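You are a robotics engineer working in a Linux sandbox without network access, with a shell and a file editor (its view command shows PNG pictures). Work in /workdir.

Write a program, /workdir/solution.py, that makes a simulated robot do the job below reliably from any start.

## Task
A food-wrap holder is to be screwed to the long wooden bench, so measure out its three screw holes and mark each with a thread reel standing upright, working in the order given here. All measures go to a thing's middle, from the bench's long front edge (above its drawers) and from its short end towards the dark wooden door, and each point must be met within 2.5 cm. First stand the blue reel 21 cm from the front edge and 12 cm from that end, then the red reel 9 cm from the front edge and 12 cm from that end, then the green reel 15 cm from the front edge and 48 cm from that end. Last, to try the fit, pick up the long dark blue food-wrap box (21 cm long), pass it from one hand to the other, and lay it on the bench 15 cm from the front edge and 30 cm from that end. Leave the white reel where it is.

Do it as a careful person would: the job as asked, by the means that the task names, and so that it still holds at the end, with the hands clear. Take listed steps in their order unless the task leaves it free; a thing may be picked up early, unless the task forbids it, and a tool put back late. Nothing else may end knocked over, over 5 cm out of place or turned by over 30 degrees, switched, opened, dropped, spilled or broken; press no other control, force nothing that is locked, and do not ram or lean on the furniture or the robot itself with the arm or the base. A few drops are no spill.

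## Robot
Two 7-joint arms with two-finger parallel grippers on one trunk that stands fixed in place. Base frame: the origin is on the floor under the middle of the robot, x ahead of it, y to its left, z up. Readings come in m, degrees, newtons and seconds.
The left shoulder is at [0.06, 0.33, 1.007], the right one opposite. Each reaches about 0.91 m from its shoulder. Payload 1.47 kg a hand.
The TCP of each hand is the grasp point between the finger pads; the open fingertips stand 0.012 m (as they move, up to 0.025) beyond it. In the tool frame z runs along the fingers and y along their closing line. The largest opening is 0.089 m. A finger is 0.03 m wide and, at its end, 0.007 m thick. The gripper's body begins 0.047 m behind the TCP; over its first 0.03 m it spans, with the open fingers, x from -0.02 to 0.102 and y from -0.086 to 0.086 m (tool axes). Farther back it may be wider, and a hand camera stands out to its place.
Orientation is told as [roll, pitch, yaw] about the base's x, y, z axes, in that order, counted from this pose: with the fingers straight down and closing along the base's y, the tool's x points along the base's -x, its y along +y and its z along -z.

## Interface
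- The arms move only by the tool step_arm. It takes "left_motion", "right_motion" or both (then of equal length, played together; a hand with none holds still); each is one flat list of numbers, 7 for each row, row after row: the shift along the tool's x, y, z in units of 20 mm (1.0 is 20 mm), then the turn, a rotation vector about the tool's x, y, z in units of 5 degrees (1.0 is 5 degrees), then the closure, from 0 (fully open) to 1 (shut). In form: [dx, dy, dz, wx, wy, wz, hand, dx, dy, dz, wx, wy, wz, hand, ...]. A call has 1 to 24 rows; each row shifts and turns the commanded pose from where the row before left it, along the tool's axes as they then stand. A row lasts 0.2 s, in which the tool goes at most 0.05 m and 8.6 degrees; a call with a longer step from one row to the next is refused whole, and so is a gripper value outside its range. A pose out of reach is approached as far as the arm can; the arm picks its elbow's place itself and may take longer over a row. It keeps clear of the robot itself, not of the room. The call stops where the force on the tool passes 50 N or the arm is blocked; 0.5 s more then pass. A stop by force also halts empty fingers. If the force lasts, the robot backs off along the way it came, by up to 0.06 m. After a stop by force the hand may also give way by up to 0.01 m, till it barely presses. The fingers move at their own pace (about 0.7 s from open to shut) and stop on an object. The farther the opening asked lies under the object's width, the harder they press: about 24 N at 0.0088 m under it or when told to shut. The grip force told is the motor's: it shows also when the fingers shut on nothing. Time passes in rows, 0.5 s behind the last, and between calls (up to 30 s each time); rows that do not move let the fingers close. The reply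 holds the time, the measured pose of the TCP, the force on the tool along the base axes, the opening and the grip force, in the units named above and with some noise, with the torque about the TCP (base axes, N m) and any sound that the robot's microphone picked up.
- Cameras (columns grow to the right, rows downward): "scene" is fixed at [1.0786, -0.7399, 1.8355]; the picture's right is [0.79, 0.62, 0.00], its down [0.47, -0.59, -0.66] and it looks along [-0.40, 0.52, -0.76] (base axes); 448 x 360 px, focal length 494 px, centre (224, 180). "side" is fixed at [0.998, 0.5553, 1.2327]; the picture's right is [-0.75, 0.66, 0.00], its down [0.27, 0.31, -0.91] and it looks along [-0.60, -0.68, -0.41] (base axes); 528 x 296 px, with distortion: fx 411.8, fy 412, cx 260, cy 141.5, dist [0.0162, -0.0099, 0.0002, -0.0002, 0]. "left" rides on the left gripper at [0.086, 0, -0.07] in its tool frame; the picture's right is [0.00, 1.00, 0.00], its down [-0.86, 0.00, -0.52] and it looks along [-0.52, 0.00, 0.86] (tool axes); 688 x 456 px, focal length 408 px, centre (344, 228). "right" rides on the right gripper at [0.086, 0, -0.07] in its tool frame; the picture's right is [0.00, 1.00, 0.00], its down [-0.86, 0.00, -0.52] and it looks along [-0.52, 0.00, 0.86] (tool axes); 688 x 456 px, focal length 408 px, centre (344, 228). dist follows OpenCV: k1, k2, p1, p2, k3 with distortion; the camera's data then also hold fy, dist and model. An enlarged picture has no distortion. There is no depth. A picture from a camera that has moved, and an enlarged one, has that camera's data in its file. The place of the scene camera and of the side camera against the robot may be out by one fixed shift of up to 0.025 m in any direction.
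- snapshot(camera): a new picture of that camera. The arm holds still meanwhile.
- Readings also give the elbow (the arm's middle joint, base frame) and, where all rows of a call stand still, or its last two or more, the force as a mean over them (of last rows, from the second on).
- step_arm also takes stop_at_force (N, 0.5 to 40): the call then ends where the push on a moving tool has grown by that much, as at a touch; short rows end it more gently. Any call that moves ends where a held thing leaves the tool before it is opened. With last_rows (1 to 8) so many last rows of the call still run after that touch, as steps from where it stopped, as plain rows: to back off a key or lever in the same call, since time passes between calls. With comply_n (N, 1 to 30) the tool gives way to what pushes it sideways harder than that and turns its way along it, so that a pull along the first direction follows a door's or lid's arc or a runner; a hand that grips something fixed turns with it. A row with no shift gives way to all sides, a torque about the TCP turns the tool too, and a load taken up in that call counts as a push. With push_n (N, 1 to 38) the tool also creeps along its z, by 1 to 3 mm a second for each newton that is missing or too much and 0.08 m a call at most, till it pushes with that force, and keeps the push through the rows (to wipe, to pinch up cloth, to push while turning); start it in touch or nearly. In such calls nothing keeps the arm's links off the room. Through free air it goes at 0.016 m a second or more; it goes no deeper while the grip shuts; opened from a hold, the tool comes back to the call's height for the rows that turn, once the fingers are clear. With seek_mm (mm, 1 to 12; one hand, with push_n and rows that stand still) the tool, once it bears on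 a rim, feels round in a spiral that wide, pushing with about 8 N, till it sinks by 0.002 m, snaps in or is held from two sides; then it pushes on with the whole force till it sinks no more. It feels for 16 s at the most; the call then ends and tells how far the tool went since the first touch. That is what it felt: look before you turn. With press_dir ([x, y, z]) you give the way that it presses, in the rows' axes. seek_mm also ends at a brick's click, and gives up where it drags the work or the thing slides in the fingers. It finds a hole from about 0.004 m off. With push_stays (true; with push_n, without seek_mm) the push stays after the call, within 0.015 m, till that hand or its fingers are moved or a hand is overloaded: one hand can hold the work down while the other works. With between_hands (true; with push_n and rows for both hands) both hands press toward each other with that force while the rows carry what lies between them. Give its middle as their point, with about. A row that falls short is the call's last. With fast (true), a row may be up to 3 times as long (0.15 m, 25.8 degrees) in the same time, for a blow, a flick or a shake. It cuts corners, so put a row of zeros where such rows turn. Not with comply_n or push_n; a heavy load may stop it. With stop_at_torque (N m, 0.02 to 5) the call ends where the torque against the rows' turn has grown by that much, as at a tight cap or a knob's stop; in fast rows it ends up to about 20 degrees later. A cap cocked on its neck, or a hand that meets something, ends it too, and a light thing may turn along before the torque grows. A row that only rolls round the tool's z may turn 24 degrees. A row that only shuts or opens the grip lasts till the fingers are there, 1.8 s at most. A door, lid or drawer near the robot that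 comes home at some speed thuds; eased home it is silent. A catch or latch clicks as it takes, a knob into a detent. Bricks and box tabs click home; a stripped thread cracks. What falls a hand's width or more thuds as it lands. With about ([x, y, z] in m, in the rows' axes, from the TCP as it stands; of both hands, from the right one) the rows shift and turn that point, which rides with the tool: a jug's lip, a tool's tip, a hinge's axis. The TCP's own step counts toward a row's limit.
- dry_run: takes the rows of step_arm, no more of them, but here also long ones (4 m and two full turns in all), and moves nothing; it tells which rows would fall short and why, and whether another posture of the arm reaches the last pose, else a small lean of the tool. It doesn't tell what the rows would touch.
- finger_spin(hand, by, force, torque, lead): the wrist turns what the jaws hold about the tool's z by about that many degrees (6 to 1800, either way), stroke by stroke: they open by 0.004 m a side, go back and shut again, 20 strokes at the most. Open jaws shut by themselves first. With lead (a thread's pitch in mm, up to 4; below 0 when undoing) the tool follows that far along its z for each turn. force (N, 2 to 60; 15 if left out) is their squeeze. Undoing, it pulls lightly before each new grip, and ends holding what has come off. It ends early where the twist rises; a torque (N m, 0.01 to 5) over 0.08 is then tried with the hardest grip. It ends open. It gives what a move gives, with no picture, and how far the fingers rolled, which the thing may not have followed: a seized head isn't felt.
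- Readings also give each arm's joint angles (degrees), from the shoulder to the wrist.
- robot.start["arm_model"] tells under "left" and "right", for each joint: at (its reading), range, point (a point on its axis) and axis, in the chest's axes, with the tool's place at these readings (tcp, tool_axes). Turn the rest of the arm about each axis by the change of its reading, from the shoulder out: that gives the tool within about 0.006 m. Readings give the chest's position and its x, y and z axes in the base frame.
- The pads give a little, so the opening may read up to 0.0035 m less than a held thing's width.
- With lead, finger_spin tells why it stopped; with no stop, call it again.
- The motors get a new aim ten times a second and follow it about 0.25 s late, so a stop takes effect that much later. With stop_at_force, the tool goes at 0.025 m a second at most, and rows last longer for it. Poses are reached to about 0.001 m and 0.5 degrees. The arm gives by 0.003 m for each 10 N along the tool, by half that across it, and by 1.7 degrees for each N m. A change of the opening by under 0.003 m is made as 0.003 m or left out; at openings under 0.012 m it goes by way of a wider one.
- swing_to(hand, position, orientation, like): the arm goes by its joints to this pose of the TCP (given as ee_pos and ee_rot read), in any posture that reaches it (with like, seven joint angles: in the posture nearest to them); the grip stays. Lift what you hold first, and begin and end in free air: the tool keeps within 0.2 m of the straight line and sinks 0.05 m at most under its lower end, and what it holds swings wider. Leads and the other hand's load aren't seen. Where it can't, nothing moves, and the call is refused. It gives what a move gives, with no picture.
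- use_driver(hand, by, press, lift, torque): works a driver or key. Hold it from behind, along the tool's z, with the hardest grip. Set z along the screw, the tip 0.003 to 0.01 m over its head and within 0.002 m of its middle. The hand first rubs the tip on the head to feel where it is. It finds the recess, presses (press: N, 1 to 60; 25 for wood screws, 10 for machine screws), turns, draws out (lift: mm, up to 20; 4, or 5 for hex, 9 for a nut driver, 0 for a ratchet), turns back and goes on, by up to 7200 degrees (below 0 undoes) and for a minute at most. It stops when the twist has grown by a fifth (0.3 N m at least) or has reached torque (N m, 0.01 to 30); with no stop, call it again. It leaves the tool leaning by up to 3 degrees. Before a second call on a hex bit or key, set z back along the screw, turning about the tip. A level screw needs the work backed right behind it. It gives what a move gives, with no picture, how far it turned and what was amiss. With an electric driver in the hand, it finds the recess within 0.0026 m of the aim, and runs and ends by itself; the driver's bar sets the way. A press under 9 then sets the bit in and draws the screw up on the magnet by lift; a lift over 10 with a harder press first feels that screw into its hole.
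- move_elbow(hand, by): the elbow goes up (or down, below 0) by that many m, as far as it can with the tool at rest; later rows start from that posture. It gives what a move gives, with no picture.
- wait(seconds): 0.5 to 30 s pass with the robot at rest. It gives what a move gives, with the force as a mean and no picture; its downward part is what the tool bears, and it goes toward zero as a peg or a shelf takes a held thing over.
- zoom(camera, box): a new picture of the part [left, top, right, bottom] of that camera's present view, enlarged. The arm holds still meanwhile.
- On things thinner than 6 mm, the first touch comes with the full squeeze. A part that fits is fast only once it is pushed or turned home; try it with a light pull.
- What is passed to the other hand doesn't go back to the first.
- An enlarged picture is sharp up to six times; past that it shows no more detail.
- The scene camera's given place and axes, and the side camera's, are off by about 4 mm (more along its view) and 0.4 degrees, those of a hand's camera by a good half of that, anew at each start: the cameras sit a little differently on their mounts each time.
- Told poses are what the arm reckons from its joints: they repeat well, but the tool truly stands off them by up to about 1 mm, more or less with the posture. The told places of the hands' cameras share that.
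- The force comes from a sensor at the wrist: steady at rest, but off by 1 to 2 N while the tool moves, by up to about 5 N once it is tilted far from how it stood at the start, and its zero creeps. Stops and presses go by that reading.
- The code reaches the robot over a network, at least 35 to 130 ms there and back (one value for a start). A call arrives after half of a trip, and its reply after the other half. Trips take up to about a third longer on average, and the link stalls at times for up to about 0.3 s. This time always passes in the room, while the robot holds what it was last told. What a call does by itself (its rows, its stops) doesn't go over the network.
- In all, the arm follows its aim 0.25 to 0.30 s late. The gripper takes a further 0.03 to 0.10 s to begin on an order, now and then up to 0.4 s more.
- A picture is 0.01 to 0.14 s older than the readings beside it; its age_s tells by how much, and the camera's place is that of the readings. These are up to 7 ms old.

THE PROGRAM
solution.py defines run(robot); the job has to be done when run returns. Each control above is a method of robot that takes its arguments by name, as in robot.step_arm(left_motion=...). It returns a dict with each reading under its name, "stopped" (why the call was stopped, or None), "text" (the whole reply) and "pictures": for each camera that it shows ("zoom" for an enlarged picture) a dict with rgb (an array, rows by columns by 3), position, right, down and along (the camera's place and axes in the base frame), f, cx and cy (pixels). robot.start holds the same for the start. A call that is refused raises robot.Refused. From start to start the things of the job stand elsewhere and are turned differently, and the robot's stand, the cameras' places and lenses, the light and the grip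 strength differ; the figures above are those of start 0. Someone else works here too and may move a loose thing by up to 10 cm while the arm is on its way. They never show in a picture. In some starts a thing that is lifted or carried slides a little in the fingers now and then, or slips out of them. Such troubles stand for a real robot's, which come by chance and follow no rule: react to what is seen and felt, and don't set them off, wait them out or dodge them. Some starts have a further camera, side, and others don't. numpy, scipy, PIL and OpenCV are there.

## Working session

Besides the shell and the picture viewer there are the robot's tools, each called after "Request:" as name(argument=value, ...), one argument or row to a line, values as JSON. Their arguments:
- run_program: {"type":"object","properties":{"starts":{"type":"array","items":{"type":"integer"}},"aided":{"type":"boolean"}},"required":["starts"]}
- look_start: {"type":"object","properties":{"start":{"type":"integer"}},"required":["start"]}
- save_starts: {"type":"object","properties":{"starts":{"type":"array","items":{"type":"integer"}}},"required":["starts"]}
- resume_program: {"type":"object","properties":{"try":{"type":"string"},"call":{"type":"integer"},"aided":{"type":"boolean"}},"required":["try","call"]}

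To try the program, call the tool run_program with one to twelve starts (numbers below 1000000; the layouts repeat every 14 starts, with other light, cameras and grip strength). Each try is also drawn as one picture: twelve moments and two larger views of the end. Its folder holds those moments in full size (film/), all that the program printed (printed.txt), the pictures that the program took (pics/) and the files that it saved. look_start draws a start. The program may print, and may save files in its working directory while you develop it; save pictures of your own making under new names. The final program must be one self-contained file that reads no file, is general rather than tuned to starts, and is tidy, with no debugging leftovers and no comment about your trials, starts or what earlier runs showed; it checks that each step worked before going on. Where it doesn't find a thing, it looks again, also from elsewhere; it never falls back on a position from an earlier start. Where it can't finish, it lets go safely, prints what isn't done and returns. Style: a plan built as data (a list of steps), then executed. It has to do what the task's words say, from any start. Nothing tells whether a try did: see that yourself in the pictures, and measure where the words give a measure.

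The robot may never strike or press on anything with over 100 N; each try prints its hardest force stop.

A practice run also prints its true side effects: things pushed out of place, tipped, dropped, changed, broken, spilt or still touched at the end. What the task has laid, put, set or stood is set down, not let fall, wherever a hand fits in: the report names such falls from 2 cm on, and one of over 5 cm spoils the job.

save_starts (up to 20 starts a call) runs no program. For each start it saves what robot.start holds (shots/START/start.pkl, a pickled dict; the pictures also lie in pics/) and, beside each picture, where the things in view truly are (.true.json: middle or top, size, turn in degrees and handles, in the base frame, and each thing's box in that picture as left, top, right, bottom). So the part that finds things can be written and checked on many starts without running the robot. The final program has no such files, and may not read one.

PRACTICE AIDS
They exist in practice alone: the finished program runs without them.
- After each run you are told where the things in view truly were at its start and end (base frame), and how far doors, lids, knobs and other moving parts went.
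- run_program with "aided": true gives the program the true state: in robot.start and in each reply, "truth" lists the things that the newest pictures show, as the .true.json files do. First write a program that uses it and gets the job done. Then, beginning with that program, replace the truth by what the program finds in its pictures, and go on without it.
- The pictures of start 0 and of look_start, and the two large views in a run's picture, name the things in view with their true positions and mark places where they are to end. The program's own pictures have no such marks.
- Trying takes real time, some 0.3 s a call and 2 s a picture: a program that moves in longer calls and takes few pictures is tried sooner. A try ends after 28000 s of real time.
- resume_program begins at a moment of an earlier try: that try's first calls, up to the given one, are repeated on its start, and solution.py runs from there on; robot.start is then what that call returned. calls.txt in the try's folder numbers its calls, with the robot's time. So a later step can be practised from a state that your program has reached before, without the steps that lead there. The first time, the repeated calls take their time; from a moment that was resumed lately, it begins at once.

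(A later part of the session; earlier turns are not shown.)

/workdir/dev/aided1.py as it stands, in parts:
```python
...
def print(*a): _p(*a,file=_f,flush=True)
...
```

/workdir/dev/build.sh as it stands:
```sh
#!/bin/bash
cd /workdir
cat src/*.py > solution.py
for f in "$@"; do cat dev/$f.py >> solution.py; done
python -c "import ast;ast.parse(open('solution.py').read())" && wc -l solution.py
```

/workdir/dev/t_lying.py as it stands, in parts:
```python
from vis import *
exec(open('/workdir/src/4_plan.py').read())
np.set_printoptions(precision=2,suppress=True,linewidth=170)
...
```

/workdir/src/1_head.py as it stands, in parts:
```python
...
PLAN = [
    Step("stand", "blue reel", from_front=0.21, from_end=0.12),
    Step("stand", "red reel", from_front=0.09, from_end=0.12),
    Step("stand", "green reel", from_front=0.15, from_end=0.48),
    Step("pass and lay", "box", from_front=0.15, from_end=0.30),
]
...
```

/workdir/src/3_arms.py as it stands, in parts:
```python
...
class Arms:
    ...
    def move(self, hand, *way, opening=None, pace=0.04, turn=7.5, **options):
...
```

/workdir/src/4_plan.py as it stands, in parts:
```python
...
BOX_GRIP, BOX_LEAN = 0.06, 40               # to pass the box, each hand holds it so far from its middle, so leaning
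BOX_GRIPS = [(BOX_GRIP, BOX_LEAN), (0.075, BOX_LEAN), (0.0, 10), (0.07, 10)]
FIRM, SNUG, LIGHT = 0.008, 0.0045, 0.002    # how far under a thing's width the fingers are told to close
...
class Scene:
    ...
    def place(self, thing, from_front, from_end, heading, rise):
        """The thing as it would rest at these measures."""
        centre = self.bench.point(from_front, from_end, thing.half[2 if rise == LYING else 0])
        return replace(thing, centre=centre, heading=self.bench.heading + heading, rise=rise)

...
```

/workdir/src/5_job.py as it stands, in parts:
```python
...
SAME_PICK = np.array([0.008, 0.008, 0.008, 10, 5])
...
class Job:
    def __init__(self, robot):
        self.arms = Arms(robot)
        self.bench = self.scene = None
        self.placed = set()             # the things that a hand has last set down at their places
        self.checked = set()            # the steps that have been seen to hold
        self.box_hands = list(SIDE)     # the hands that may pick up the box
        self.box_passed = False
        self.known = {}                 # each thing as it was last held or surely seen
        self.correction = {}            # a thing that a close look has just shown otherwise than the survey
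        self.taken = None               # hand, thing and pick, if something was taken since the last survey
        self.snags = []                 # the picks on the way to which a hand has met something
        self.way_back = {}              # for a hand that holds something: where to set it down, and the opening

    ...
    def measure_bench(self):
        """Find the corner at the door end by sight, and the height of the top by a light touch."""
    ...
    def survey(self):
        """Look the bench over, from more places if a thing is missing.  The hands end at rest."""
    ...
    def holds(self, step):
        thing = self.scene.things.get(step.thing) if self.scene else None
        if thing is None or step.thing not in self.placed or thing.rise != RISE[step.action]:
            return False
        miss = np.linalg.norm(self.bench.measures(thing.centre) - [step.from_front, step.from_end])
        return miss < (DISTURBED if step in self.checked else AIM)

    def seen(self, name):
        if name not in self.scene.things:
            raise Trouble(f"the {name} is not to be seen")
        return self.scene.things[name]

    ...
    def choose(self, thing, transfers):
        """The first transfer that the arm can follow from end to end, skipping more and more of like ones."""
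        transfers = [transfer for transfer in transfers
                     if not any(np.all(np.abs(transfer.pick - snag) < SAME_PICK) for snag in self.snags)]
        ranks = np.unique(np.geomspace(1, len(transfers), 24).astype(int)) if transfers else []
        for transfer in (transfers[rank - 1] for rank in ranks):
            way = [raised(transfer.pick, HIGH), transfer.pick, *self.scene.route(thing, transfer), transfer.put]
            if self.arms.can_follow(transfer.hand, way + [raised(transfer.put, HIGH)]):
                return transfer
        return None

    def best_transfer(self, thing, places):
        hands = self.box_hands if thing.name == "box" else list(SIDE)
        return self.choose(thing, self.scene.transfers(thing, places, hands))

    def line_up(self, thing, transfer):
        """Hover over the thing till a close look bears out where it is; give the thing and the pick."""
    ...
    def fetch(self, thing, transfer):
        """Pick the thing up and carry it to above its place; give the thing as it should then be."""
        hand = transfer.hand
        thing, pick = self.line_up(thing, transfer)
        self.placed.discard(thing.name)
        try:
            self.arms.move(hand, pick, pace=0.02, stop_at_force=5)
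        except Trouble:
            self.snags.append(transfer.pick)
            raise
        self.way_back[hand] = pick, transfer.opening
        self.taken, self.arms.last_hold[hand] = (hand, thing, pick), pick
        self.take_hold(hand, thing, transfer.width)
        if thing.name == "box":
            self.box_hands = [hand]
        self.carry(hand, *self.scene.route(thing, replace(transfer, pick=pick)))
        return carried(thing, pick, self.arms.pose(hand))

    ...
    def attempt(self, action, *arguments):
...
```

Request:
run_program(
  starts=[11,9,8,2],
  aided=true,
)

```text
start 11: the program ran to its end; ended at 252 s after 296 calls; force stops 0; side effects: none; picture: runs/026_start11/film.png
truly, at the start (base frame, m): blue thread reel middle [0.689, 0.0, 0.82], turned 85.0 degrees; front edge strip top [0.597, -0.58, 0.8], turned -90.0 degrees; red thread reel middle [0.597, 0.007, 0.82], turned -172.0 degrees; green thread reel middle [0.618, 0.076, 0.82], turned -89.0 degrees; food wrap box middle [0.648, -0.168, 0.825], turned 180.0 degrees
truly, at the end (base frame, m): blue thread reel middle [0.681, 0.246, 0.82], turned 86.0 degrees; front edge strip top [0.597, -0.58, 0.8], turned -90.0 degrees; red thread reel middle [0.561, 0.245, 0.82], turned -127.0 degrees; green thread reel middle [0.622, -0.115, 0.82], turned 136.0 degrees; food wrap box middle [0.648, -0.168, 0.825], turned 180.0 degrees
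truly, parts that move: spoon drawer slides from 0 (shut) to 320 (open) mm: 0 at the start, 0 to 0 on the way, 0 at the end; egg steamer start key slides from 0 (shut) to 3 (open) mm: -0 at the start, -0 to -0 on the way, -0 at the end; chopstick drawer slides from 0 (shut) to 320 (open) mm: 0 at the start, 0 to 0 on the way, 0 at the end
blue reel True 1 ['left', 'right'] False
red reel True 1 ['left', 'right'] False
green reel True 1 ['left', 'right'] False
Trouble: the box is not as it seemed from afar.
Trouble: the box is not as it seemed from afar.
Trouble: no hand has a clear way to move the box.
Trouble: no hand has a clear way to move the box.
Trouble: no hand has a clear way to move the box.
Trouble: no hand has a clear way to move the box.
Trouble: no hand has a clear way to move the box.
Trouble: no hand has a clear way to move the box.
box False 5 ['left'] False
Trouble: no hand has a clear way to move the box.
Trouble: no hand has a clear way to move the box.
Trouble: no hand has a clear way to move the box.
Trouble: no hand has a clear way to move the box.
Trouble: no hand has a clear way to move the box.
Trouble: no hand has a clear way to move the box.
Trouble: no hand has a clear way to move the box.
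box False 5 ['left'] False

start 9: the program ran to its end; ended at 232 s after 122 calls; force stops 0; side effects: none; picture: runs/026_start9/film.png
truly, at the start (base frame, m): blue thread reel middle [0.651, -0.032, 0.82], turned -68.0 degrees; front edge strip top [0.597, -0.58, 0.8], turned -90.0 degrees; red thread reel middle [0.551, 0.006, 0.82], turned 140.0 degrees; green thread reel middle [0.592, 0.097, 0.82], turned 94.0 degrees; food wrap box middle [0.559, -0.327, 0.825], turned -180.0 degrees
truly, at the end (base frame, m): blue thread reel middle [0.682, 0.248, 0.82], turned -22.0 degrees; front edge strip top [0.597, -0.58, 0.8], turned -90.0 degrees; red thread reel middle [0.563, 0.247, 0.82], turned 155.0 degrees; green thread reel middle [0.625, -0.112, 0.82], turned 64.0 degrees; food wrap box middle [0.595, -0.481, 0.825], turned -179.0 degrees
truly, parts that move: spoon drawer slides from 0 (shut) to 320 (open) mm: 0 at the start, 0 to 0 on the way, 0 at the end; egg steamer start key slides from 0 (shut) to 3 (open) mm: -0 at the start, -0 to -0 on the way, -0 at the end; chopstick drawer slides from 0 (shut) to 320 (open) mm: 0 at the start, 0 to 0 on the way, 0 at the end; fish bread maker start key slides from 0 (shut) to 3 (open) mm: -0 at the start, -0 to -0 on the way, -0 at the end
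Trouble: stopped in row 5 (left hand): the held thing left the tool.
blue reel True 2 ['left', 'right'] False
red reel True 1 ['left', 'right'] False
green reel True 1 ['left', 'right'] False
Trouble: the box is not as it seemed from afar.
Trouble: no hand has a clear way to move the box.
Trouble: no hand has a clear way to move the box.
Trouble: no hand has a clear way to move the box.
Trouble: no hand has a clear way to move the box.
Trouble: no hand has a clear way to move the box.
Trouble: no hand has a clear way to move the box.
box False 5 ['left'] False
Trouble: no hand has a clear way to move the box.
Trouble: no hand has a clear way to move the box.
Trouble: no hand has a clear way to move the box.
Trouble: no hand has a clear way to move the box.
Trouble: no hand has a clear way to move the box.
Trouble: no hand has a clear way to move the box.
Trouble: no hand has a clear way to move the box.
box False 5 ['left'] False

start 8: the program ran to its end; ended at 292 s after 133 calls; force stops 0; side effects: none; picture: runs/026_start8/film.png
truly, at the start (base frame, m): blue thread reel middle [0.664, 0.01, 0.82], turned 140.0 degrees; front edge strip top [0.597, -0.58, 0.8], turned -90.0 degrees; red thread reel middle [0.556, -0.02, 0.82], turned -129.0 degrees; green thread reel middle [0.596, 0.092, 0.82], turned 57.0 degrees; food wrap box middle [0.596, -0.375, 0.825], turned 180.0 degrees; white thread reel middle [0.76, 0.03, 0.82], turned 180.0 degrees
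truly, at the end (base frame, m): blue thread reel middle [0.682, 0.247, 0.82], turned 154.0 degrees; front edge strip top [0.597, -0.58, 0.8], turned -90.0 degrees; red thread reel middle [0.561, 0.247, 0.82], turned -114.0 degrees; green thread reel middle [0.626, -0.113, 0.82], turned 30.0 degrees; food wrap box middle [0.623, 0.064, 0.825], turned 90.0 degrees
truly, parts that move: spoon drawer slides from 0 (shut) to 320 (open) mm: 0 at the start, 0 to 0 on the way, 0 at the end; egg steamer start key slides from 0 (shut) to 3 (open) mm: -0 at the start, -0 to -0 on the way, -0 at the end; chopstick drawer slides from 0 (shut) to 320 (open) mm: 0 at the start, 0 to 0 on the way, 0 at the end; fish bread maker start key slides from 0 (shut) to 3 (open) mm: -0 at the start, -0 to -0 on the way, -0 at the end; coffee mix drawer slides from 0 (shut) to 320 (open) mm: 0 at the start, 0 to 0 on the way, 0 at the end
blue reel True 1 ['left', 'right'] False
red reel True 1 ['left', 'right'] False
green reel True 1 ['left', 'right'] False
box True 1 ['right'] True
Trouble: the box is not as it seemed from afar.
box True 0 ['right'] True

start 2: the program ran to its end; ended at 231 s after 116 calls; force stops 0; side effects: none; picture: runs/026_start2/film.png
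truly, at the start (base frame, m): blue thread reel middle [0.654, 0.063, 0.82], turned 71.0 degrees; front edge strip top [0.597, -0.53, 0.8], turned -90.0 degrees; red thread reel middle [0.583, 0.044, 0.82], turned -111.0 degrees; green thread reel middle [0.627, 0.118, 0.82], turned -4.0 degrees; food wrap box middle [0.598, -0.218, 0.825], turned 180.0 degrees
truly, at the end (base frame, m): blue thread reel middle [0.681, 0.297, 0.82], turned 101.0 degrees; front edge strip top [0.597, -0.53, 0.8], turned -90.0 degrees; red thread reel middle [0.559, 0.299, 0.82], turned -97.0 degrees; green thread reel middle [0.621, -0.06, 0.82], turned -33.0 degrees; food wrap box middle [0.613, -0.312, 0.825], turned 180.0 degrees
truly, parts that move: spoon drawer slides from 0 (shut) to 320 (open) mm: 0 at the start, 0 to 0 on the way, 0 at the end; egg steamer start key slides from 0 (shut) to 3 (open) mm: -0 at the start, -0 to -0 on the way, -0 at the end; chopstick drawer slides from 0 (shut) to 320 (open) mm: 0 at the start, 0 to 0 on the way, 0 at the end
blue reel True 1 ['left', 'right'] False
red reel True 1 ['left', 'right'] False
green reel True 1 ['left', 'right'] False
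Trouble: the box is not as it seemed from afar.
Trouble: no hand has a clear way to move the box.
Trouble: no hand has a clear way to move the box.
Trouble: no hand has a clear way to move the box.
Trouble: no hand has a clear way to move the box.
Trouble: no hand has a clear way to move the box.
Trouble: no hand has a clear way to move the box.
box False 5 ['left'] False
Trouble: no hand has a clear way to move the box.
Trouble: no hand has a clear way to move the box.
Trouble: no hand has a clear way to move the box.
Trouble: no hand has a clear way to move the box.
Trouble: no hand has a clear way to move the box.
Trouble: no hand has a clear way to move the box.
Trouble: no hand has a clear way to move the box.
box False 5 ['left'] False
```

```bash
cd /workdir; for s in 11 9 8 2; do echo == $s; grep -E "choose .* 0.07|choose .* 0.05[9]|look_closely (box|None)|TROUBLE|see_held g|lower|pic .* line_up" -A0 runs/026_start$s/dbg.txt | grep -v "^--" | awk '/choose (left|right) 0.07/{f=1} f' | grep -v "no hand" | cut -c1-170; grep -B1 -E "look_closely (box|None)" runs/026_start$s/dbg.txt | grep fit_box | tr '\n' ' '; echo; done
```

```text
== 11
  > choose right 0.071 [0.574, -0.169, 0.832, -0.319, 10.0] [0.542, -0.264, 0.832, 0.1, 10.0] (0.1s)
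   pic 13 right line_up
  > look_closely None (0.3s)
!!! TROUBLE the box is not as it seemed from afar
  > choose right 0.071 [0.574, -0.17, 0.832, -0.467, 10.0] [0.556, 0.012, 0.832, 20.1, 10.0] (0.2s)
   pic 16 right line_up
  > look_closely None (0.2s)
!!! TROUBLE the box is not as it seemed from afar
  > fit_box q0.40 (0.3s)   > fit_box q0.40 (0.2s) 
== 9
  > choose right 0.071 [0.565, -0.324, 0.832, -0.025, 10.0] [0.613, -0.412, 0.832, -0.0, 10.0] (0.1s)
   pic 16 right line_up
  > look_closely box [0.564, -0.328, 0.824] h-0 r0 w0.045 (0.3s)
  > see_held guess box [0.612, -0.412, 0.885] h0 r-0 w0.045 -> None (0.3s)
  > lower 0.0 (0.0s)
  > choose right 0.071 [0.614, -0.409, 0.832, -0.431, 10.0] [0.623, 0.038, 0.832, 20.0, 10.0] (0.2s)
   pic 20 right line_up
  > look_closely None (0.3s)
!!! TROUBLE the box is not as it seemed from afar
  > fit_box q0.70 (0.3s)   > fit_box q0.27 (0.3s) 
== 8
  > choose right 0.071 [0.598, -0.376, 0.832, -0.475, 10.0] [0.613, -0.464, 0.832, -0.0, 10.0] (0.1s)
   pic 13 right line_up
  > look_closely box [0.6, -0.377, 0.824] h-0 r0 w0.045 (0.2s)
  > see_held guess box [0.612, -0.463, 0.884] h-0 r0 w0.045 -> None (0.3s)
  > lower 0.0001 (0.0s)
  > choose right 0.071 [0.612, -0.465, 0.832, -0.042, 10.0] [0.623, 0.036, 0.832, 20.0, 10.0] (0.1s)
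   pic 17 right line_up
  > look_closely box [0.614, -0.466, 0.824] h0 r0 w0.045 (0.3s)
  > see_held guess box [0.624, 0.035, 0.884] h20 r-0 w0.045 -> box [0.622, 0.035, 0.885] h20 r-0 w0.045 (0.3s)
  > lower 0.0017 (0.0s)
  > choose left 0.071 [0.57, 0.017, 0.832, 19.946, 40.0] [0.593, 0.126, 0.832, -90.0, 40.0] (0.2s)
   pic 21 left line_up
  > look_closely box [0.627, 0.039, 0.824] h20 r0 w0.045 (0.2s)
  > see_held guess box [0.593, 0.067, 0.884] h-90 r0 w0.045 -> box [0.593, 0.072, 0.888] h-90 r-0 w0.045 (0.3s)
  > see_held guess box [0.593, 0.072, 0.888] h-90 r-0 w0.045 -> box [0.593, 0.075, 0.884] h90 r-0 w0.045 (0.3s)
  > lower 0.0036 (0.0s)
  > choose right 0.071 [0.627, -0.004, 0.832, 90.729, 10.0] [0.573, 0.033, 0.832, 65.0, 10.0] (0.1s)
   pic 26 right line_up
  > look_closely None (0.2s)
!!! TROUBLE the box is not as it seemed from afar
  > fit_box q0.75 (0.2s)   > fit_box q0.78 (0.3s)   > fit_box q0.82 (0.2s)   > fit_box q0.54 (0.2s) 
== 2
  > choose right 0.071 [0.598, -0.221, 0.833, -0.119, 10.0] [0.611, -0.312, 0.833, -0.1, 10.0] (0.1s)
   pic 13 right line_up
  > look_closely box [0.596, -0.219, 0.825] h1 r0 w0.045 (0.3s)
  > see_held guess box [0.611, -0.311, 0.885] h-0 r0 w0.045 -> None (0.3s)
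  > lower 0.0006 (0.0s)
  > choose right 0.071 [0.541, -0.314, 0.833, -0.472, 10.0] [0.556, 0.064, 0.833, 19.9, 10.0] (0.1s)
   pic 17 right line_up
  > look_closely None (0.3s)
!!! TROUBLE the box is not as it seemed from afar
  > fit_box q0.71 (0.3s)   > fit_box q0.47 (0.3s) 
```

```bash
cd /workdir && python - <<'EOF'
def sub(path, old, new):
    s=open(path).read(); assert s.count(old)==1,(path,old[:50],s.count(old)); open(path,'w').write(s.replace(old,new))
J='src/5_job.py';P='src/4_plan.py'
sub(P,'''BOX_GRIPS = [(BOX_GRIP, BOX_LEAN), (0.075, BOX_LEAN), (0.0, 10), (0.07, 10)]''','''BOX_GRIPS = [(BOX_GRIP, BOX_LEAN), (0.075, BOX_LEAN), (0.0, 10)]''')
sub(J,'''        self.snags = []                 # the picks on the way to which a hand has met something
''','''        self.snags = []                 # the picks that a hand has set out for and not come to
''')
sub(J,'''        """The first transfer that the arm can follow from end to end, skipping more and more of like ones."""
        transfers = [transfer for transfer in transfers
                     if not any(np.all(np.abs(transfer.pick - snag) < SAME_PICK) for snag in self.snags)]
''','''        """The first transfer that the arm can follow from end to end, skipping more and more of like ones.

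        Picks that have gone wrong before come last."""
        def failures(transfer):
            return sum(np.all(np.abs(transfer.pick - snag) < SAME_PICK) for snag in self.snags)

        transfers = sorted(transfers, key=failures)
''')
sub(J,'''        thing, pick = self.line_up(thing, transfer)
        self.placed.discard(thing.name)
        try:
            self.arms.move(hand, pick, pace=0.02, stop_at_force=5)
        except Trouble:
            self.snags.append(transfer.pick)
            raise
''','''        self.snags.append(transfer.pick)
        thing, pick = self.line_up(thing, transfer)
        self.placed.discard(thing.name)
        self.arms.move(hand, pick, pace=0.02, stop_at_force=5)
        self.snags.pop()
''')
EOF
cat > dev/probe_box.py <<'EOF'


def run(robot):
    job=Job(robot);job.measure_bench();job.survey();step=PLAN[3]
    def do(step):
        for k in range(6):
            if job.holds(step): break
            job.attempt(job.stand if step.action=='stand' else job.pass_and_lay,step);job.survey()
        print(step.thing,job.holds(step),k,job.box_hands,job.box_passed)
    def shift(u,v,hs):
        for k in range(3):
            b=job.seen('box');ok=job.attempt(job.relocate,b,job.best_transfer(b,[job.scene.place(b,u,v,h,0) for h in hs]));job.survey()
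            if ok: return True
    for s in PLAN[:3]: do(s)
    b=job.seen('box');job.attempt(job.put_aside,b,b);job.survey()
    if shift(.15,.33,(20,-30)): job.box_hands=['left']
    do(step)
    shift(.13,.27,(65,115))
    do(step)
    _pk.dump(_LOG,open('log.pkl','wb'))
EOF
dev/build.sh debug probe_box
```

```text
1240 solution.py
```

Request:
run_program(
  starts=[11,9,2,4],
  aided=true,
)

```text
start 11: the program ran to its end; ended at 361 s after 174 calls; force stops 0; side effects: none; picture: runs/027_start11/film.png
truly, at the start (base frame, m): blue thread reel middle [0.689, 0.0, 0.82], turned 85.0 degrees; front edge strip top [0.597, -0.58, 0.8], turned -90.0 degrees; red thread reel middle [0.597, 0.007, 0.82], turned -172.0 degrees; green thread reel middle [0.618, 0.076, 0.82], turned -89.0 degrees; food wrap box middle [0.648, -0.168, 0.825], turned 180.0 degrees
truly, at the end (base frame, m): blue thread reel middle [0.682, 0.245, 0.82], turned 87.0 degrees; front edge strip top [0.597, -0.58, 0.8], turned -90.0 degrees; red thread reel middle [0.559, 0.247, 0.82], turned -128.0 degrees; green thread reel middle [0.621, -0.114, 0.82], turned 135.0 degrees; food wrap box middle [0.621, 0.066, 0.825], turned 90.0 degrees
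truly, parts that move: spoon drawer slides from 0 (shut) to 320 (open) mm: 0 at the start, 0 to 0 on the way, 0 at the end; egg steamer start key slides from 0 (shut) to 3 (open) mm: -0 at the start, -0 to -0 on the way, -0 at the end; chopstick drawer slides from 0 (shut) to 320 (open) mm: 0 at the start, 0 to 0 on the way, 0 at the end
blue reel True 1 ['left', 'right'] False
red reel True 1 ['left', 'right'] False
green reel True 1 ['left', 'right'] False
Trouble: the box is not as it seemed from afar.
box True 1 ['right'] True
box True 1 ['right'] True

start 9: the program ran to its end; ended at 417 s after 221 calls; force stops 0; side effects: none; picture: runs/027_start9/film.png
truly, at the start (base frame, m): blue thread reel middle [0.651, -0.032, 0.82], turned -68.0 degrees; front edge strip top [0.597, -0.58, 0.8], turned -90.0 degrees; red thread reel middle [0.551, 0.006, 0.82], turned 140.0 degrees; green thread reel middle [0.592, 0.097, 0.82], turned 94.0 degrees; food wrap box middle [0.559, -0.327, 0.825], turned -180.0 degrees
truly, at the end (base frame, m): blue thread reel middle [0.684, 0.248, 0.82], turned -52.0 degrees; front edge strip top [0.597, -0.58, 0.8], turned -90.0 degrees; red thread reel middle [0.563, 0.248, 0.82], turned 155.0 degrees; green thread reel middle [0.624, -0.111, 0.82], turned 85.0 degrees; food wrap box middle [0.621, 0.069, 0.825], turned 90.0 degrees
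truly, parts that move: spoon drawer slides from 0 (shut) to 320 (open) mm: 0 at the start, 0 to 0 on the way, 0 at the end; egg steamer start key slides from 0 (shut) to 3 (open) mm: -0 at the start, -0 to -0 on the way, -0 at the end; chopstick drawer slides from 0 (shut) to 320 (open) mm: 0 at the start, 0 to 0 on the way, 0 at the end; fish bread maker start key slides from 0 (shut) to 3 (open) mm: -0 at the start, -0 to -0 on the way, -0 at the end
blue reel True 1 ['left', 'right'] False
red reel True 1 ['left', 'right'] False
Trouble: the right hand is empty.
green reel True 2 ['left', 'right'] False
Trouble: stopped in row 23 (left hand): the held thing left the tool.
Trouble: the box is not as it seemed from afar.
Trouble: no hand has a clear way to move the box.
box True 4 ['right'] True
Trouble: stopped in row 7 (right hand): the held thing left the tool.
box True 2 ['right'] True

start 2: the program ran to its end; ended at 357 s after 166 calls; force stops 0; side effects: none; picture: runs/027_start2/film.png
truly, at the start (base frame, m): blue thread reel middle [0.654, 0.063, 0.82], turned 71.0 degrees; front edge strip top [0.597, -0.53, 0.8], turned -90.0 degrees; red thread reel middle [0.583, 0.044, 0.82], turned -111.0 degrees; green thread reel middle [0.627, 0.118, 0.82], turned -4.0 degrees; food wrap box middle [0.598, -0.218, 0.825], turned 180.0 degrees
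truly, at the end (base frame, m): blue thread reel middle [0.682, 0.298, 0.82], turned 105.0 degrees; front edge strip top [0.597, -0.53, 0.8], turned -90.0 degrees; red thread reel middle [0.562, 0.298, 0.82], turned -80.0 degrees; green thread reel middle [0.619, -0.059, 0.82], turned -33.0 degrees; food wrap box middle [0.622, 0.116, 0.825], turned 90.0 degrees
truly, parts that move: spoon drawer slides from 0 (shut) to 320 (open) mm: 0 at the start, 0 to 0 on the way, 0 at the end; egg steamer start key slides from 0 (shut) to 3 (open) mm: -0 at the start, -0 to -0 on the way, -0 at the end; chopstick drawer slides from 0 (shut) to 320 (open) mm: 0 at the start, 0 to 0 on the way, 0 at the end
blue reel True 1 ['left', 'right'] False
red reel True 1 ['left', 'right'] False
green reel True 1 ['left', 'right'] False
box True 1 ['right'] True
box True 1 ['right'] True

start 4: the program ran to its end; ended at 789 s after 445 calls; force stops 0; side effects: reel tipped; picture: runs/027_start4/film.png
truly, at the start (base frame, m): blue thread reel middle [0.757, 0.014, 0.82], turned -61.0 degrees; front edge strip top [0.647, -0.58, 0.8], turned -90.0 degrees; red thread reel middle [0.647, -0.008, 0.82], turned 79.0 degrees; green thread reel middle [0.689, 0.063, 0.82], turned 140.0 degrees; food wrap box middle [0.701, -0.297, 0.825], turned 180.0 degrees
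truly, at the end (base frame, m): blue thread reel middle [0.732, 0.248, 0.82], turned -68.0 degrees; front edge strip top [0.647, -0.58, 0.8], turned -90.0 degrees; red thread reel middle [0.61, 0.249, 0.82], turned 80.0 degrees; green thread reel middle [0.661, 0.046, 0.815], turned -116.0 degrees; food wrap box middle [0.674, 0.075, 0.849], turned 92.0 degrees
truly, parts that move: spoon drawer slides from 0 (shut) to 320 (open) mm: 0 at the start, 0 to 0 on the way, 0 at the end; egg steamer start key slides from 0 (shut) to 3 (open) mm: -0 at the start, -0 to -0 on the way, -0 at the end; chopstick drawer slides from 0 (shut) to 320 (open) mm: 0 at the start, 0 to 0 on the way, 0 at the end; fish bread maker start key slides from 0 (shut) to 3 (open) mm: -0 at the start, -0 to -0 on the way, -0 at the end
blue reel True 1 ['left', 'right'] False
red reel True 1 ['left', 'right'] False
green reel True 1 ['left', 'right'] False
Trouble: the box is not as it seemed from afar.
Trouble: stopped in row 6 (right hand): the held thing left the tool.
Trouble: stopped in row 5 (right hand): the held thing left the tool.
Trouble: the box does not come to lie flat.
Trouble: the box does not come to lie flat.
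Trouble: the box does not come to lie flat.
Trouble: the box does not come to lie flat.
Trouble: the box does not come to lie flat.
Trouble: the box does not come to lie flat.
box False 5 ['right'] True
Trouble: the box does not come to lie flat.
Trouble: no hand has a clear way to move the box.
Trouble: the box does not come to lie flat.
Trouble: the box is not as it seemed from afar.
Trouble: the box does not come to lie flat.
Trouble: no hand has a clear way to move the box.
Trouble: no hand has a clear way to move the box.
Trouble: no hand has a clear way to move the box.
Trouble: no hand has a clear way to move the box.
box False 5 ['right'] True
```

```bash
cd /workdir; grep -E "choose|look_closely|TROUBLE|see_held g|lower|truth|find_reel green|find_box" runs/027_start4/dbg.txt | awk '/choose (left|right) 0.07/{f=1} f' | cut -c1-150 | head -90
```

```text
  > choose right 0.071 [0.705, -0.298, 0.832, -0.22, 10.0] [0.661, -0.212, 0.832, 0.1, 10.0] (0.2s)
        truth food wrap box [0.667, -0.312, 0.825] -180.0 0
        truth food wrap box [0.654, -0.317, 0.825] -180.0 0
  > look_closely None (0.3s)
!!! TROUBLE the box is not as it seemed from afar
  > find_box box [0.659, -0.318, 0.824] h0 r0 w0.045 q0.39 (1.5s)
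  > find_reel green reel: green reel [0.673, -0.112, 0.819] h0 r90 q0.83 (0.3s)
  > choose right 0.071 [0.599, -0.318, 0.832, 0.178, 40.0] [0.615, 0.018, 0.832, 20.1, 40.0] (0.1s)
  > look_closely box [0.658, -0.317, 0.824] h0 r0 w0.045 (0.3s)
!!! TROUBLE stopped in row 6 (right hand): the held thing left the tool
  > find_box box [0.656, -0.317, 0.824] h0 r0 w0.045 q0.38 (1.2s)
  > find_reel green reel: green reel [0.674, -0.112, 0.819] h0 r90 q0.82 (0.3s)
  > choose right 0.071 [0.596, -0.318, 0.832, 0.335, 40.0] [0.615, 0.018, 0.832, 20.1, 40.0] (0.1s)
  > look_closely box [0.656, -0.317, 0.824] h0 r0 w0.045 (0.2s)
        truth green thread reel [0.666, -0.017, 0.82] 127.0 0
        truth food wrap box [0.654, -0.059, 0.848] -166.0 12
        truth green thread reel [0.655, 0.073, 0.82] 132.0 0
        truth food wrap box [0.658, 0.033, 0.846] -160.0 12
  > see_held guess box [0.672, 0.038, 0.885] h20 r0 w0.045 -> None (0.3s)
        truth food wrap box [0.66, 0.035, 0.825] -160.0 0
  > lower 0.0311 (0.0s)
        truth food wrap box [0.654, 0.034, 0.825] -159.0 0
!!! TROUBLE stopped in row 5 (right hand): the held thing left the tool
  > find_box box [0.658, 0.034, 0.824] h21 r0 w0.045 q0.97 (1.2s)
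  > find_reel green reel: green reel [0.655, 0.074, 0.819] h0 r90 q0.40 (0.3s)
  > choose right 0.071 [0.602, 0.012, 0.832, 21.068, 40.0] [0.615, 0.018, 0.832, 20.1, 40.0] (0.1s)
  > look_closely box [0.657, 0.035, 0.824] h21 r0 w0.045 (0.2s)
        truth food wrap box [0.668, 0.038, 0.884] -160.0 0
  > see_held guess box [0.671, 0.038, 0.884] h20 r0 w0.045 -> box [0.67, 0.038, 0.886] h20 r-1 w0.045 (0.3s)
        truth food wrap box [0.669, 0.038, 0.883] -160.0 1
        truth food wrap box [0.669, 0.038, 0.826] -160.0 0
  > lower 0.0034 (0.0s)
  > find_box box [0.671, 0.037, 0.824] h20 r0 w0.045 q0.89 (1.3s)
  > find_reel green reel: green reel [0.655, 0.073, 0.819] h0 r90 q0.44 (0.3s)
  > choose left 0.071 [0.615, 0.016, 0.832, 20.38, 40.0] [0.641, 0.128, 0.832, -89.9, 40.0] (0.2s)
  > look_closely box [0.671, 0.041, 0.824] h21 r0 w0.045 (0.2s)
        truth food wrap box [0.662, 0.049, 0.884] 119.0 0
        truth food wrap box [0.64, 0.071, 0.884] 90.0 0
  > see_held guess box [0.64, 0.069, 0.884] h-90 r0 w0.045 -> box [0.64, 0.07, 0.887] h-90 r-1 w0.045 (0.3s)
  > see_held guess box [0.64, 0.07, 0.887] h-90 r-1 w0.045 -> box [0.64, 0.071, 0.885] h90 r-2 w0.045 (0.3s)
        truth food wrap box [0.671, 0.068, 0.883] 90.0 2
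        truth food wrap box [0.671, 0.068, 0.865] 90.0 2
        truth green thread reel [0.655, 0.074, 0.82] 133.0 1
  > lower 0.0417 (0.0s)
        truth green thread reel [0.655, 0.074, 0.82] 134.0 0
        truth food wrap box [0.67, 0.068, 0.882] 90.0 2
  > see_held guess box [0.67, 0.068, 0.883] h90 r-0 w0.045 -> box [0.67, 0.068, 0.883] h90 r0 w0.045 (0.4s)
        truth food wrap box [0.671, 0.068, 0.883] 90.0 1
        truth food wrap box [0.67, 0.069, 0.865] 90.0 1
  > lower 0.0418 (0.0s)
        truth food wrap box [0.671, 0.067, 0.883] 90.0 1
  > see_held guess box [0.671, 0.067, 0.884] h90 r-0 w0.045 -> box [0.671, 0.067, 0.884] h90 r0 w0.045 (0.3s)
        truth food wrap box [0.671, 0.069, 0.865] 90.0 1
  > lower 0.0414 (0.0s)
        truth food wrap box [0.67, 0.068, 0.877] 90.0 4
!!! TROUBLE the box does not come to lie flat
        truth food wrap box [0.671, 0.07, 0.866] 90.0 2
        truth green thread reel [0.642, 0.081, 0.82] 142.0 0
        truth food wrap box [0.704, 0.056, 0.822] 68.0 90
  > find_box box [0.705, 0.057, 0.824] h68 r0 w0.045 q1.20 (1.2s)
  > find_reel green reel: green reel [0.644, 0.08, 0.819] h0 r90 q0.89 (0.2s)
  > choose right 0.071 [0.683, 0.001, 0.832, 68.192, 40.0] [0.671, 0.008, 0.832, 90.1, 40.0] (0.1s)
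  > look_closely box [0.706, 0.054, 0.824] h68 r0 w0.045 (0.3s)
        truth food wrap box [0.67, 0.071, 0.882] 90.0 90
  > see_held guess box [0.67, 0.069, 0.884] h90 r-0 w0.045 -> box [0.67, 0.071, 0.883] h90 r-1 w0.045 (0.3s)
        truth green thread reel [0.642, 0.08, 0.82] 142.0 1
        truth food wrap box [0.671, 0.068, 0.863] 90.0 90
        truth green thread reel [0.642, 0.081, 0.82] 142.0 0
  > lower 0.0383 (0.0s)
        truth food wrap box [0.67, 0.068, 0.882] 90.0 90
  > see_held guess box [0.67, 0.069, 0.883] h90 r-1 w0.045 -> box [0.67, 0.068, 0.883] h90 r-1 w0.045 (0.3s)
        truth food wrap box [0.672, 0.067, 0.862] 90.0 90
  > lower 0.0389 (0.0s)
        truth food wrap box [0.671, 0.068, 0.882] 90.0 90
  > see_held guess box [0.671, 0.068, 0.883] h90 r-1 w0.045 -> box [0.671, 0.068, 0.883] h90 r-0 w0.045 (0.3s)
        truth green thread reel [0.642, 0.08, 0.82] 142.0 1
        truth food wrap box [0.671, 0.069, 0.862] 90.0 90
  > lower 0.0377 (0.0s)
        truth green thread reel [0.642, 0.081, 0.82] 142.0 0
        truth food wrap box [0.67, 0.068, 0.883] 90.0 90
!!! TROUBLE the box does not come to lie flat
        truth food wrap box [0.671, 0.068, 0.862] 90.0 90
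        truth food wrap box [0.696, 0.058, 0.825] 76.0 180
  > find_box box [0.698, 0.059, 0.824] h76 r0 w0.045 q1.08 (1.1s)
  > find_reel green reel: green reel [0.643, 0.08, 0.819] h0 r90 q0.88 (0.3s)
  > choose right 0.071 [0.684, 0.0, 0.832, 76.138, 40.0] [0.671, 0.008, 0.832, 90.1, 40.0] (0.1s)
  > look_closely box [0.698, 0.057, 0.824] h76 r0 w0.045 (0.2s)
        truth food wrap box [0.671, 0.07, 0.885] 90.0 180
  > see_held guess box [0.671, 0.068, 0.884] h90 r-0 w0.045 -> box [0.671, 0.071, 0.886] h90 r-1 w0.045 (0.3s)
        truth food wrap box [0.67, 0.068, 0.883] 90.0 179
```

View /workdir/runs/027_start4/film.png

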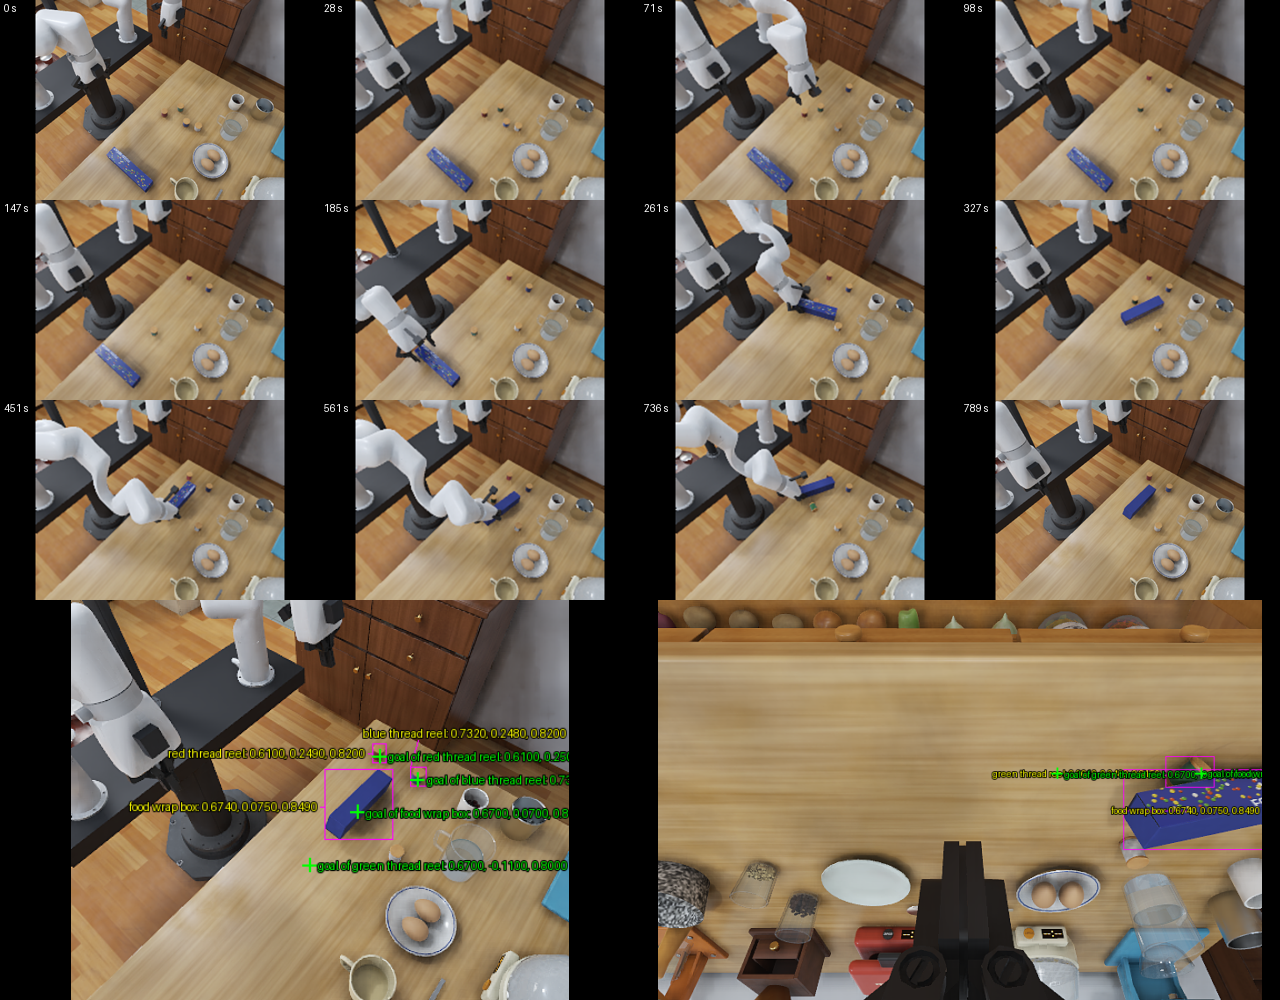

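```bash
cd /workdir && grep -E "choose|look_closely|TROUBLE|see_held g|lower|truth|find_box|transfers" runs/027_start9/dbg.txt | sed -n '20,200p' | cut -c1-150 | grep -v "find_box.*zzz" | head -80
```

```text
        truth red thread reel [0.563, 0.248, 0.82] 155.0 0
  > lower -0.0006 (0.0s)
  > find_box box [0.564, -0.324, 0.825] h-0 r0 w0.045 q0.35 (1.1s)
  > transfers 44 (0.3s)
  > choose right 0.057 [0.589, 0.095, 0.832, 45.0, 16.0] [0.619, -0.113, 0.832, 15.0, 16.0] (0.1s)
  > look_closely green reel [0.593, 0.095, 0.82] h0 r90 (0.1s)
        truth green thread reel [0.624, -0.11, 0.88] 64.0 0
        truth green thread reel [0.625, -0.113, 0.82] 89.0 0
!!! TROUBLE the right hand is empty
  > find_box box [0.564, -0.325, 0.825] h-0 r0 w0.045 q0.35 (1.1s)
  > transfers 48 (0.3s)
  > choose right 0.057 [0.628, -0.111, 0.829, 15.0, 0.0] [0.623, -0.112, 0.829, 15.0, 0.0] (0.1s)
  > look_closely green reel [0.626, -0.113, 0.82] h0 r90 (0.1s)
        truth green thread reel [0.624, -0.111, 0.88] 88.0 0
        truth green thread reel [0.624, -0.111, 0.82] 85.0 0
  > lower -0.0004 (0.0s)
  > find_box box [0.564, -0.325, 0.825] h-0 r0 w0.045 q0.35 (1.3s)
  > transfers 28 (0.0s)
  > choose right 0.071 [0.564, -0.325, 0.833, -0.175, 10.0] [0.613, -0.412, 0.833, -0.0, 10.0] (0.2s)
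  > look_closely box [0.563, -0.328, 0.825] h-0 r0 w0.045 (0.3s)
        truth food wrap box [0.61, -0.411, 0.885] -180.0 1
  > see_held guess box [0.613, -0.412, 0.885] h0 r-0 w0.045 -> None (0.3s)
        truth food wrap box [0.61, -0.412, 0.825] -180.0 0
  > lower 0.0003 (0.0s)
  > find_box box [0.615, -0.409, 0.825] h-0 r0 w0.045 q0.36 (1.2s)
  > transfers 8 (0.0s)
  > choose right 0.071 [0.615, -0.409, 0.833, -0.383, 10.0] [0.623, 0.038, 0.833, 20.0, 10.0] (0.1s)
  > look_closely box [0.614, -0.413, 0.825] h-0 r0 w0.045 (0.3s)
        truth food wrap box [0.614, -0.181, 0.886] -170.0 0
        truth food wrap box [0.619, 0.035, 0.881] -160.0 1
  > see_held guess box [0.624, 0.037, 0.886] h20 r-0 w0.045 -> box [0.619, 0.035, 0.882] h20 r1 w0.045 (0.3s)
        truth food wrap box [0.621, 0.038, 0.884] -160.0 0
        truth food wrap box [0.622, 0.038, 0.825] -159.0 0
  > lower 0.0385 (0.0s)
        truth food wrap box [0.621, 0.038, 0.847] -159.0 1
  > see_held guess box [0.622, 0.038, 0.885] h20 r-0 w0.045 -> box [0.621, 0.037, 0.845] h20 r-1 w0.045 (0.3s)
        truth food wrap box [0.623, 0.039, 0.886] -159.0 0
        truth food wrap box [0.622, 0.038, 0.825] -159.0 0
  > lower -0.0017 (0.0s)
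  > find_box box [0.628, 0.042, 0.825] h21 r0 w0.045 q0.92 (1.3s)
  > transfers 6 (0.0s)
  > choose left 0.071 [0.572, 0.021, 0.833, 20.798, 40.0] [0.593, 0.128, 0.833, -90.0, 40.0] (0.2s)
  > look_closely box [0.627, 0.042, 0.825] h21 r0 w0.045 (0.2s)
        truth food wrap box [0.62, 0.047, 0.825] 127.0 0
!!! TROUBLE stopped in row 23 (left hand): the held thing left the tool
  > find_box box [0.621, 0.048, 0.825] h128 r0 w0.045 q1.01 (1.6s)
  > transfers 6 (0.0s)
  > choose left 0.071 [0.584, 0.095, 0.833, -51.733, 40.0] [0.593, 0.128, 0.833, -90.0, 40.0] (0.2s)
        truth food wrap box [0.577, 0.045, 0.825] 127.0 0
        truth food wrap box [0.562, 0.044, 0.825] 127.0 0
  > look_closely box [0.6, 0.032, 0.825] h127 r0 w0.045 (0.2s)
!!! TROUBLE the box is not as it seemed from afar
        truth food wrap box [0.551, 0.044, 0.825] 127.0 0
  > transfers 12 (0.0s)
  > choose None (0.0s)
  > transfers 8 (0.0s)
  > choose None (1.5s)
!!! TROUBLE no hand has a clear way to move the box
  > find_box box [0.551, 0.044, 0.825] h127 r0 w0.045 q0.88 (1.2s)
  > transfers 6 (0.0s)
  > choose left 0.071 [0.515, 0.092, 0.833, -52.817, 40.0] [0.593, 0.128, 0.833, -90.0, 40.0] (0.2s)
  > look_closely box [0.552, 0.043, 0.825] h127 r0 w0.045 (0.2s)
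        truth food wrap box [0.593, 0.068, 0.88] 90.0 3
  > see_held guess box [0.592, 0.068, 0.884] h90 r-0 w0.045 -> box [0.592, 0.07, 0.885] h270 r-5 w0.045 (0.4s)
        truth food wrap box [0.594, 0.067, 0.88] 90.0 2
  > see_held guess box [0.594, 0.069, 0.885] h-90 r-0 w0.045 -> box [0.594, 0.07, 0.886] h-90 r2 w0.045 (0.3s)
  > see_held guess box [0.594, 0.07, 0.886] h-90 r2 w0.045 -> box [0.594, 0.068, 0.879] h90 r-3 w0.045 (0.5s)
        truth food wrap box [0.623, 0.067, 0.886] 90.0 1
        truth food wrap box [0.623, 0.067, 0.825] 90.0 0
  > lower -0.008 (0.0s)
  > find_box box [0.624, 0.068, 0.825] h90 r0 w0.045 q1.05 (1.2s)
  > transfers 5 (0.0s)
  > choose right 0.071 [0.624, 0.008, 0.833, 90.382, 40.0] [0.578, 0.044, 0.833, 65.0, 40.0] (0.1s)
  > look_closely box [0.626, 0.068, 0.825] h90 r0 w0.045 (0.2s)
        truth food wrap box [0.603, 0.096, 0.884] 65.0 0
  > see_held guess box [0.603, 0.097, 0.884] h65 r0 w0.045 -> box [0.603, 0.096, 0.883] h65 r-1 w0.045 (0.3s)
        truth food wrap box [0.603, 0.098, 0.885] 65.0 1
        truth food wrap box [0.602, 0.099, 0.825] 65.0 0
  > lower 0.0006 (0.0s)
  > find_box box [0.602, 0.099, 0.825] h65 r0 w0.045 q0.91 (1.2s)
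```

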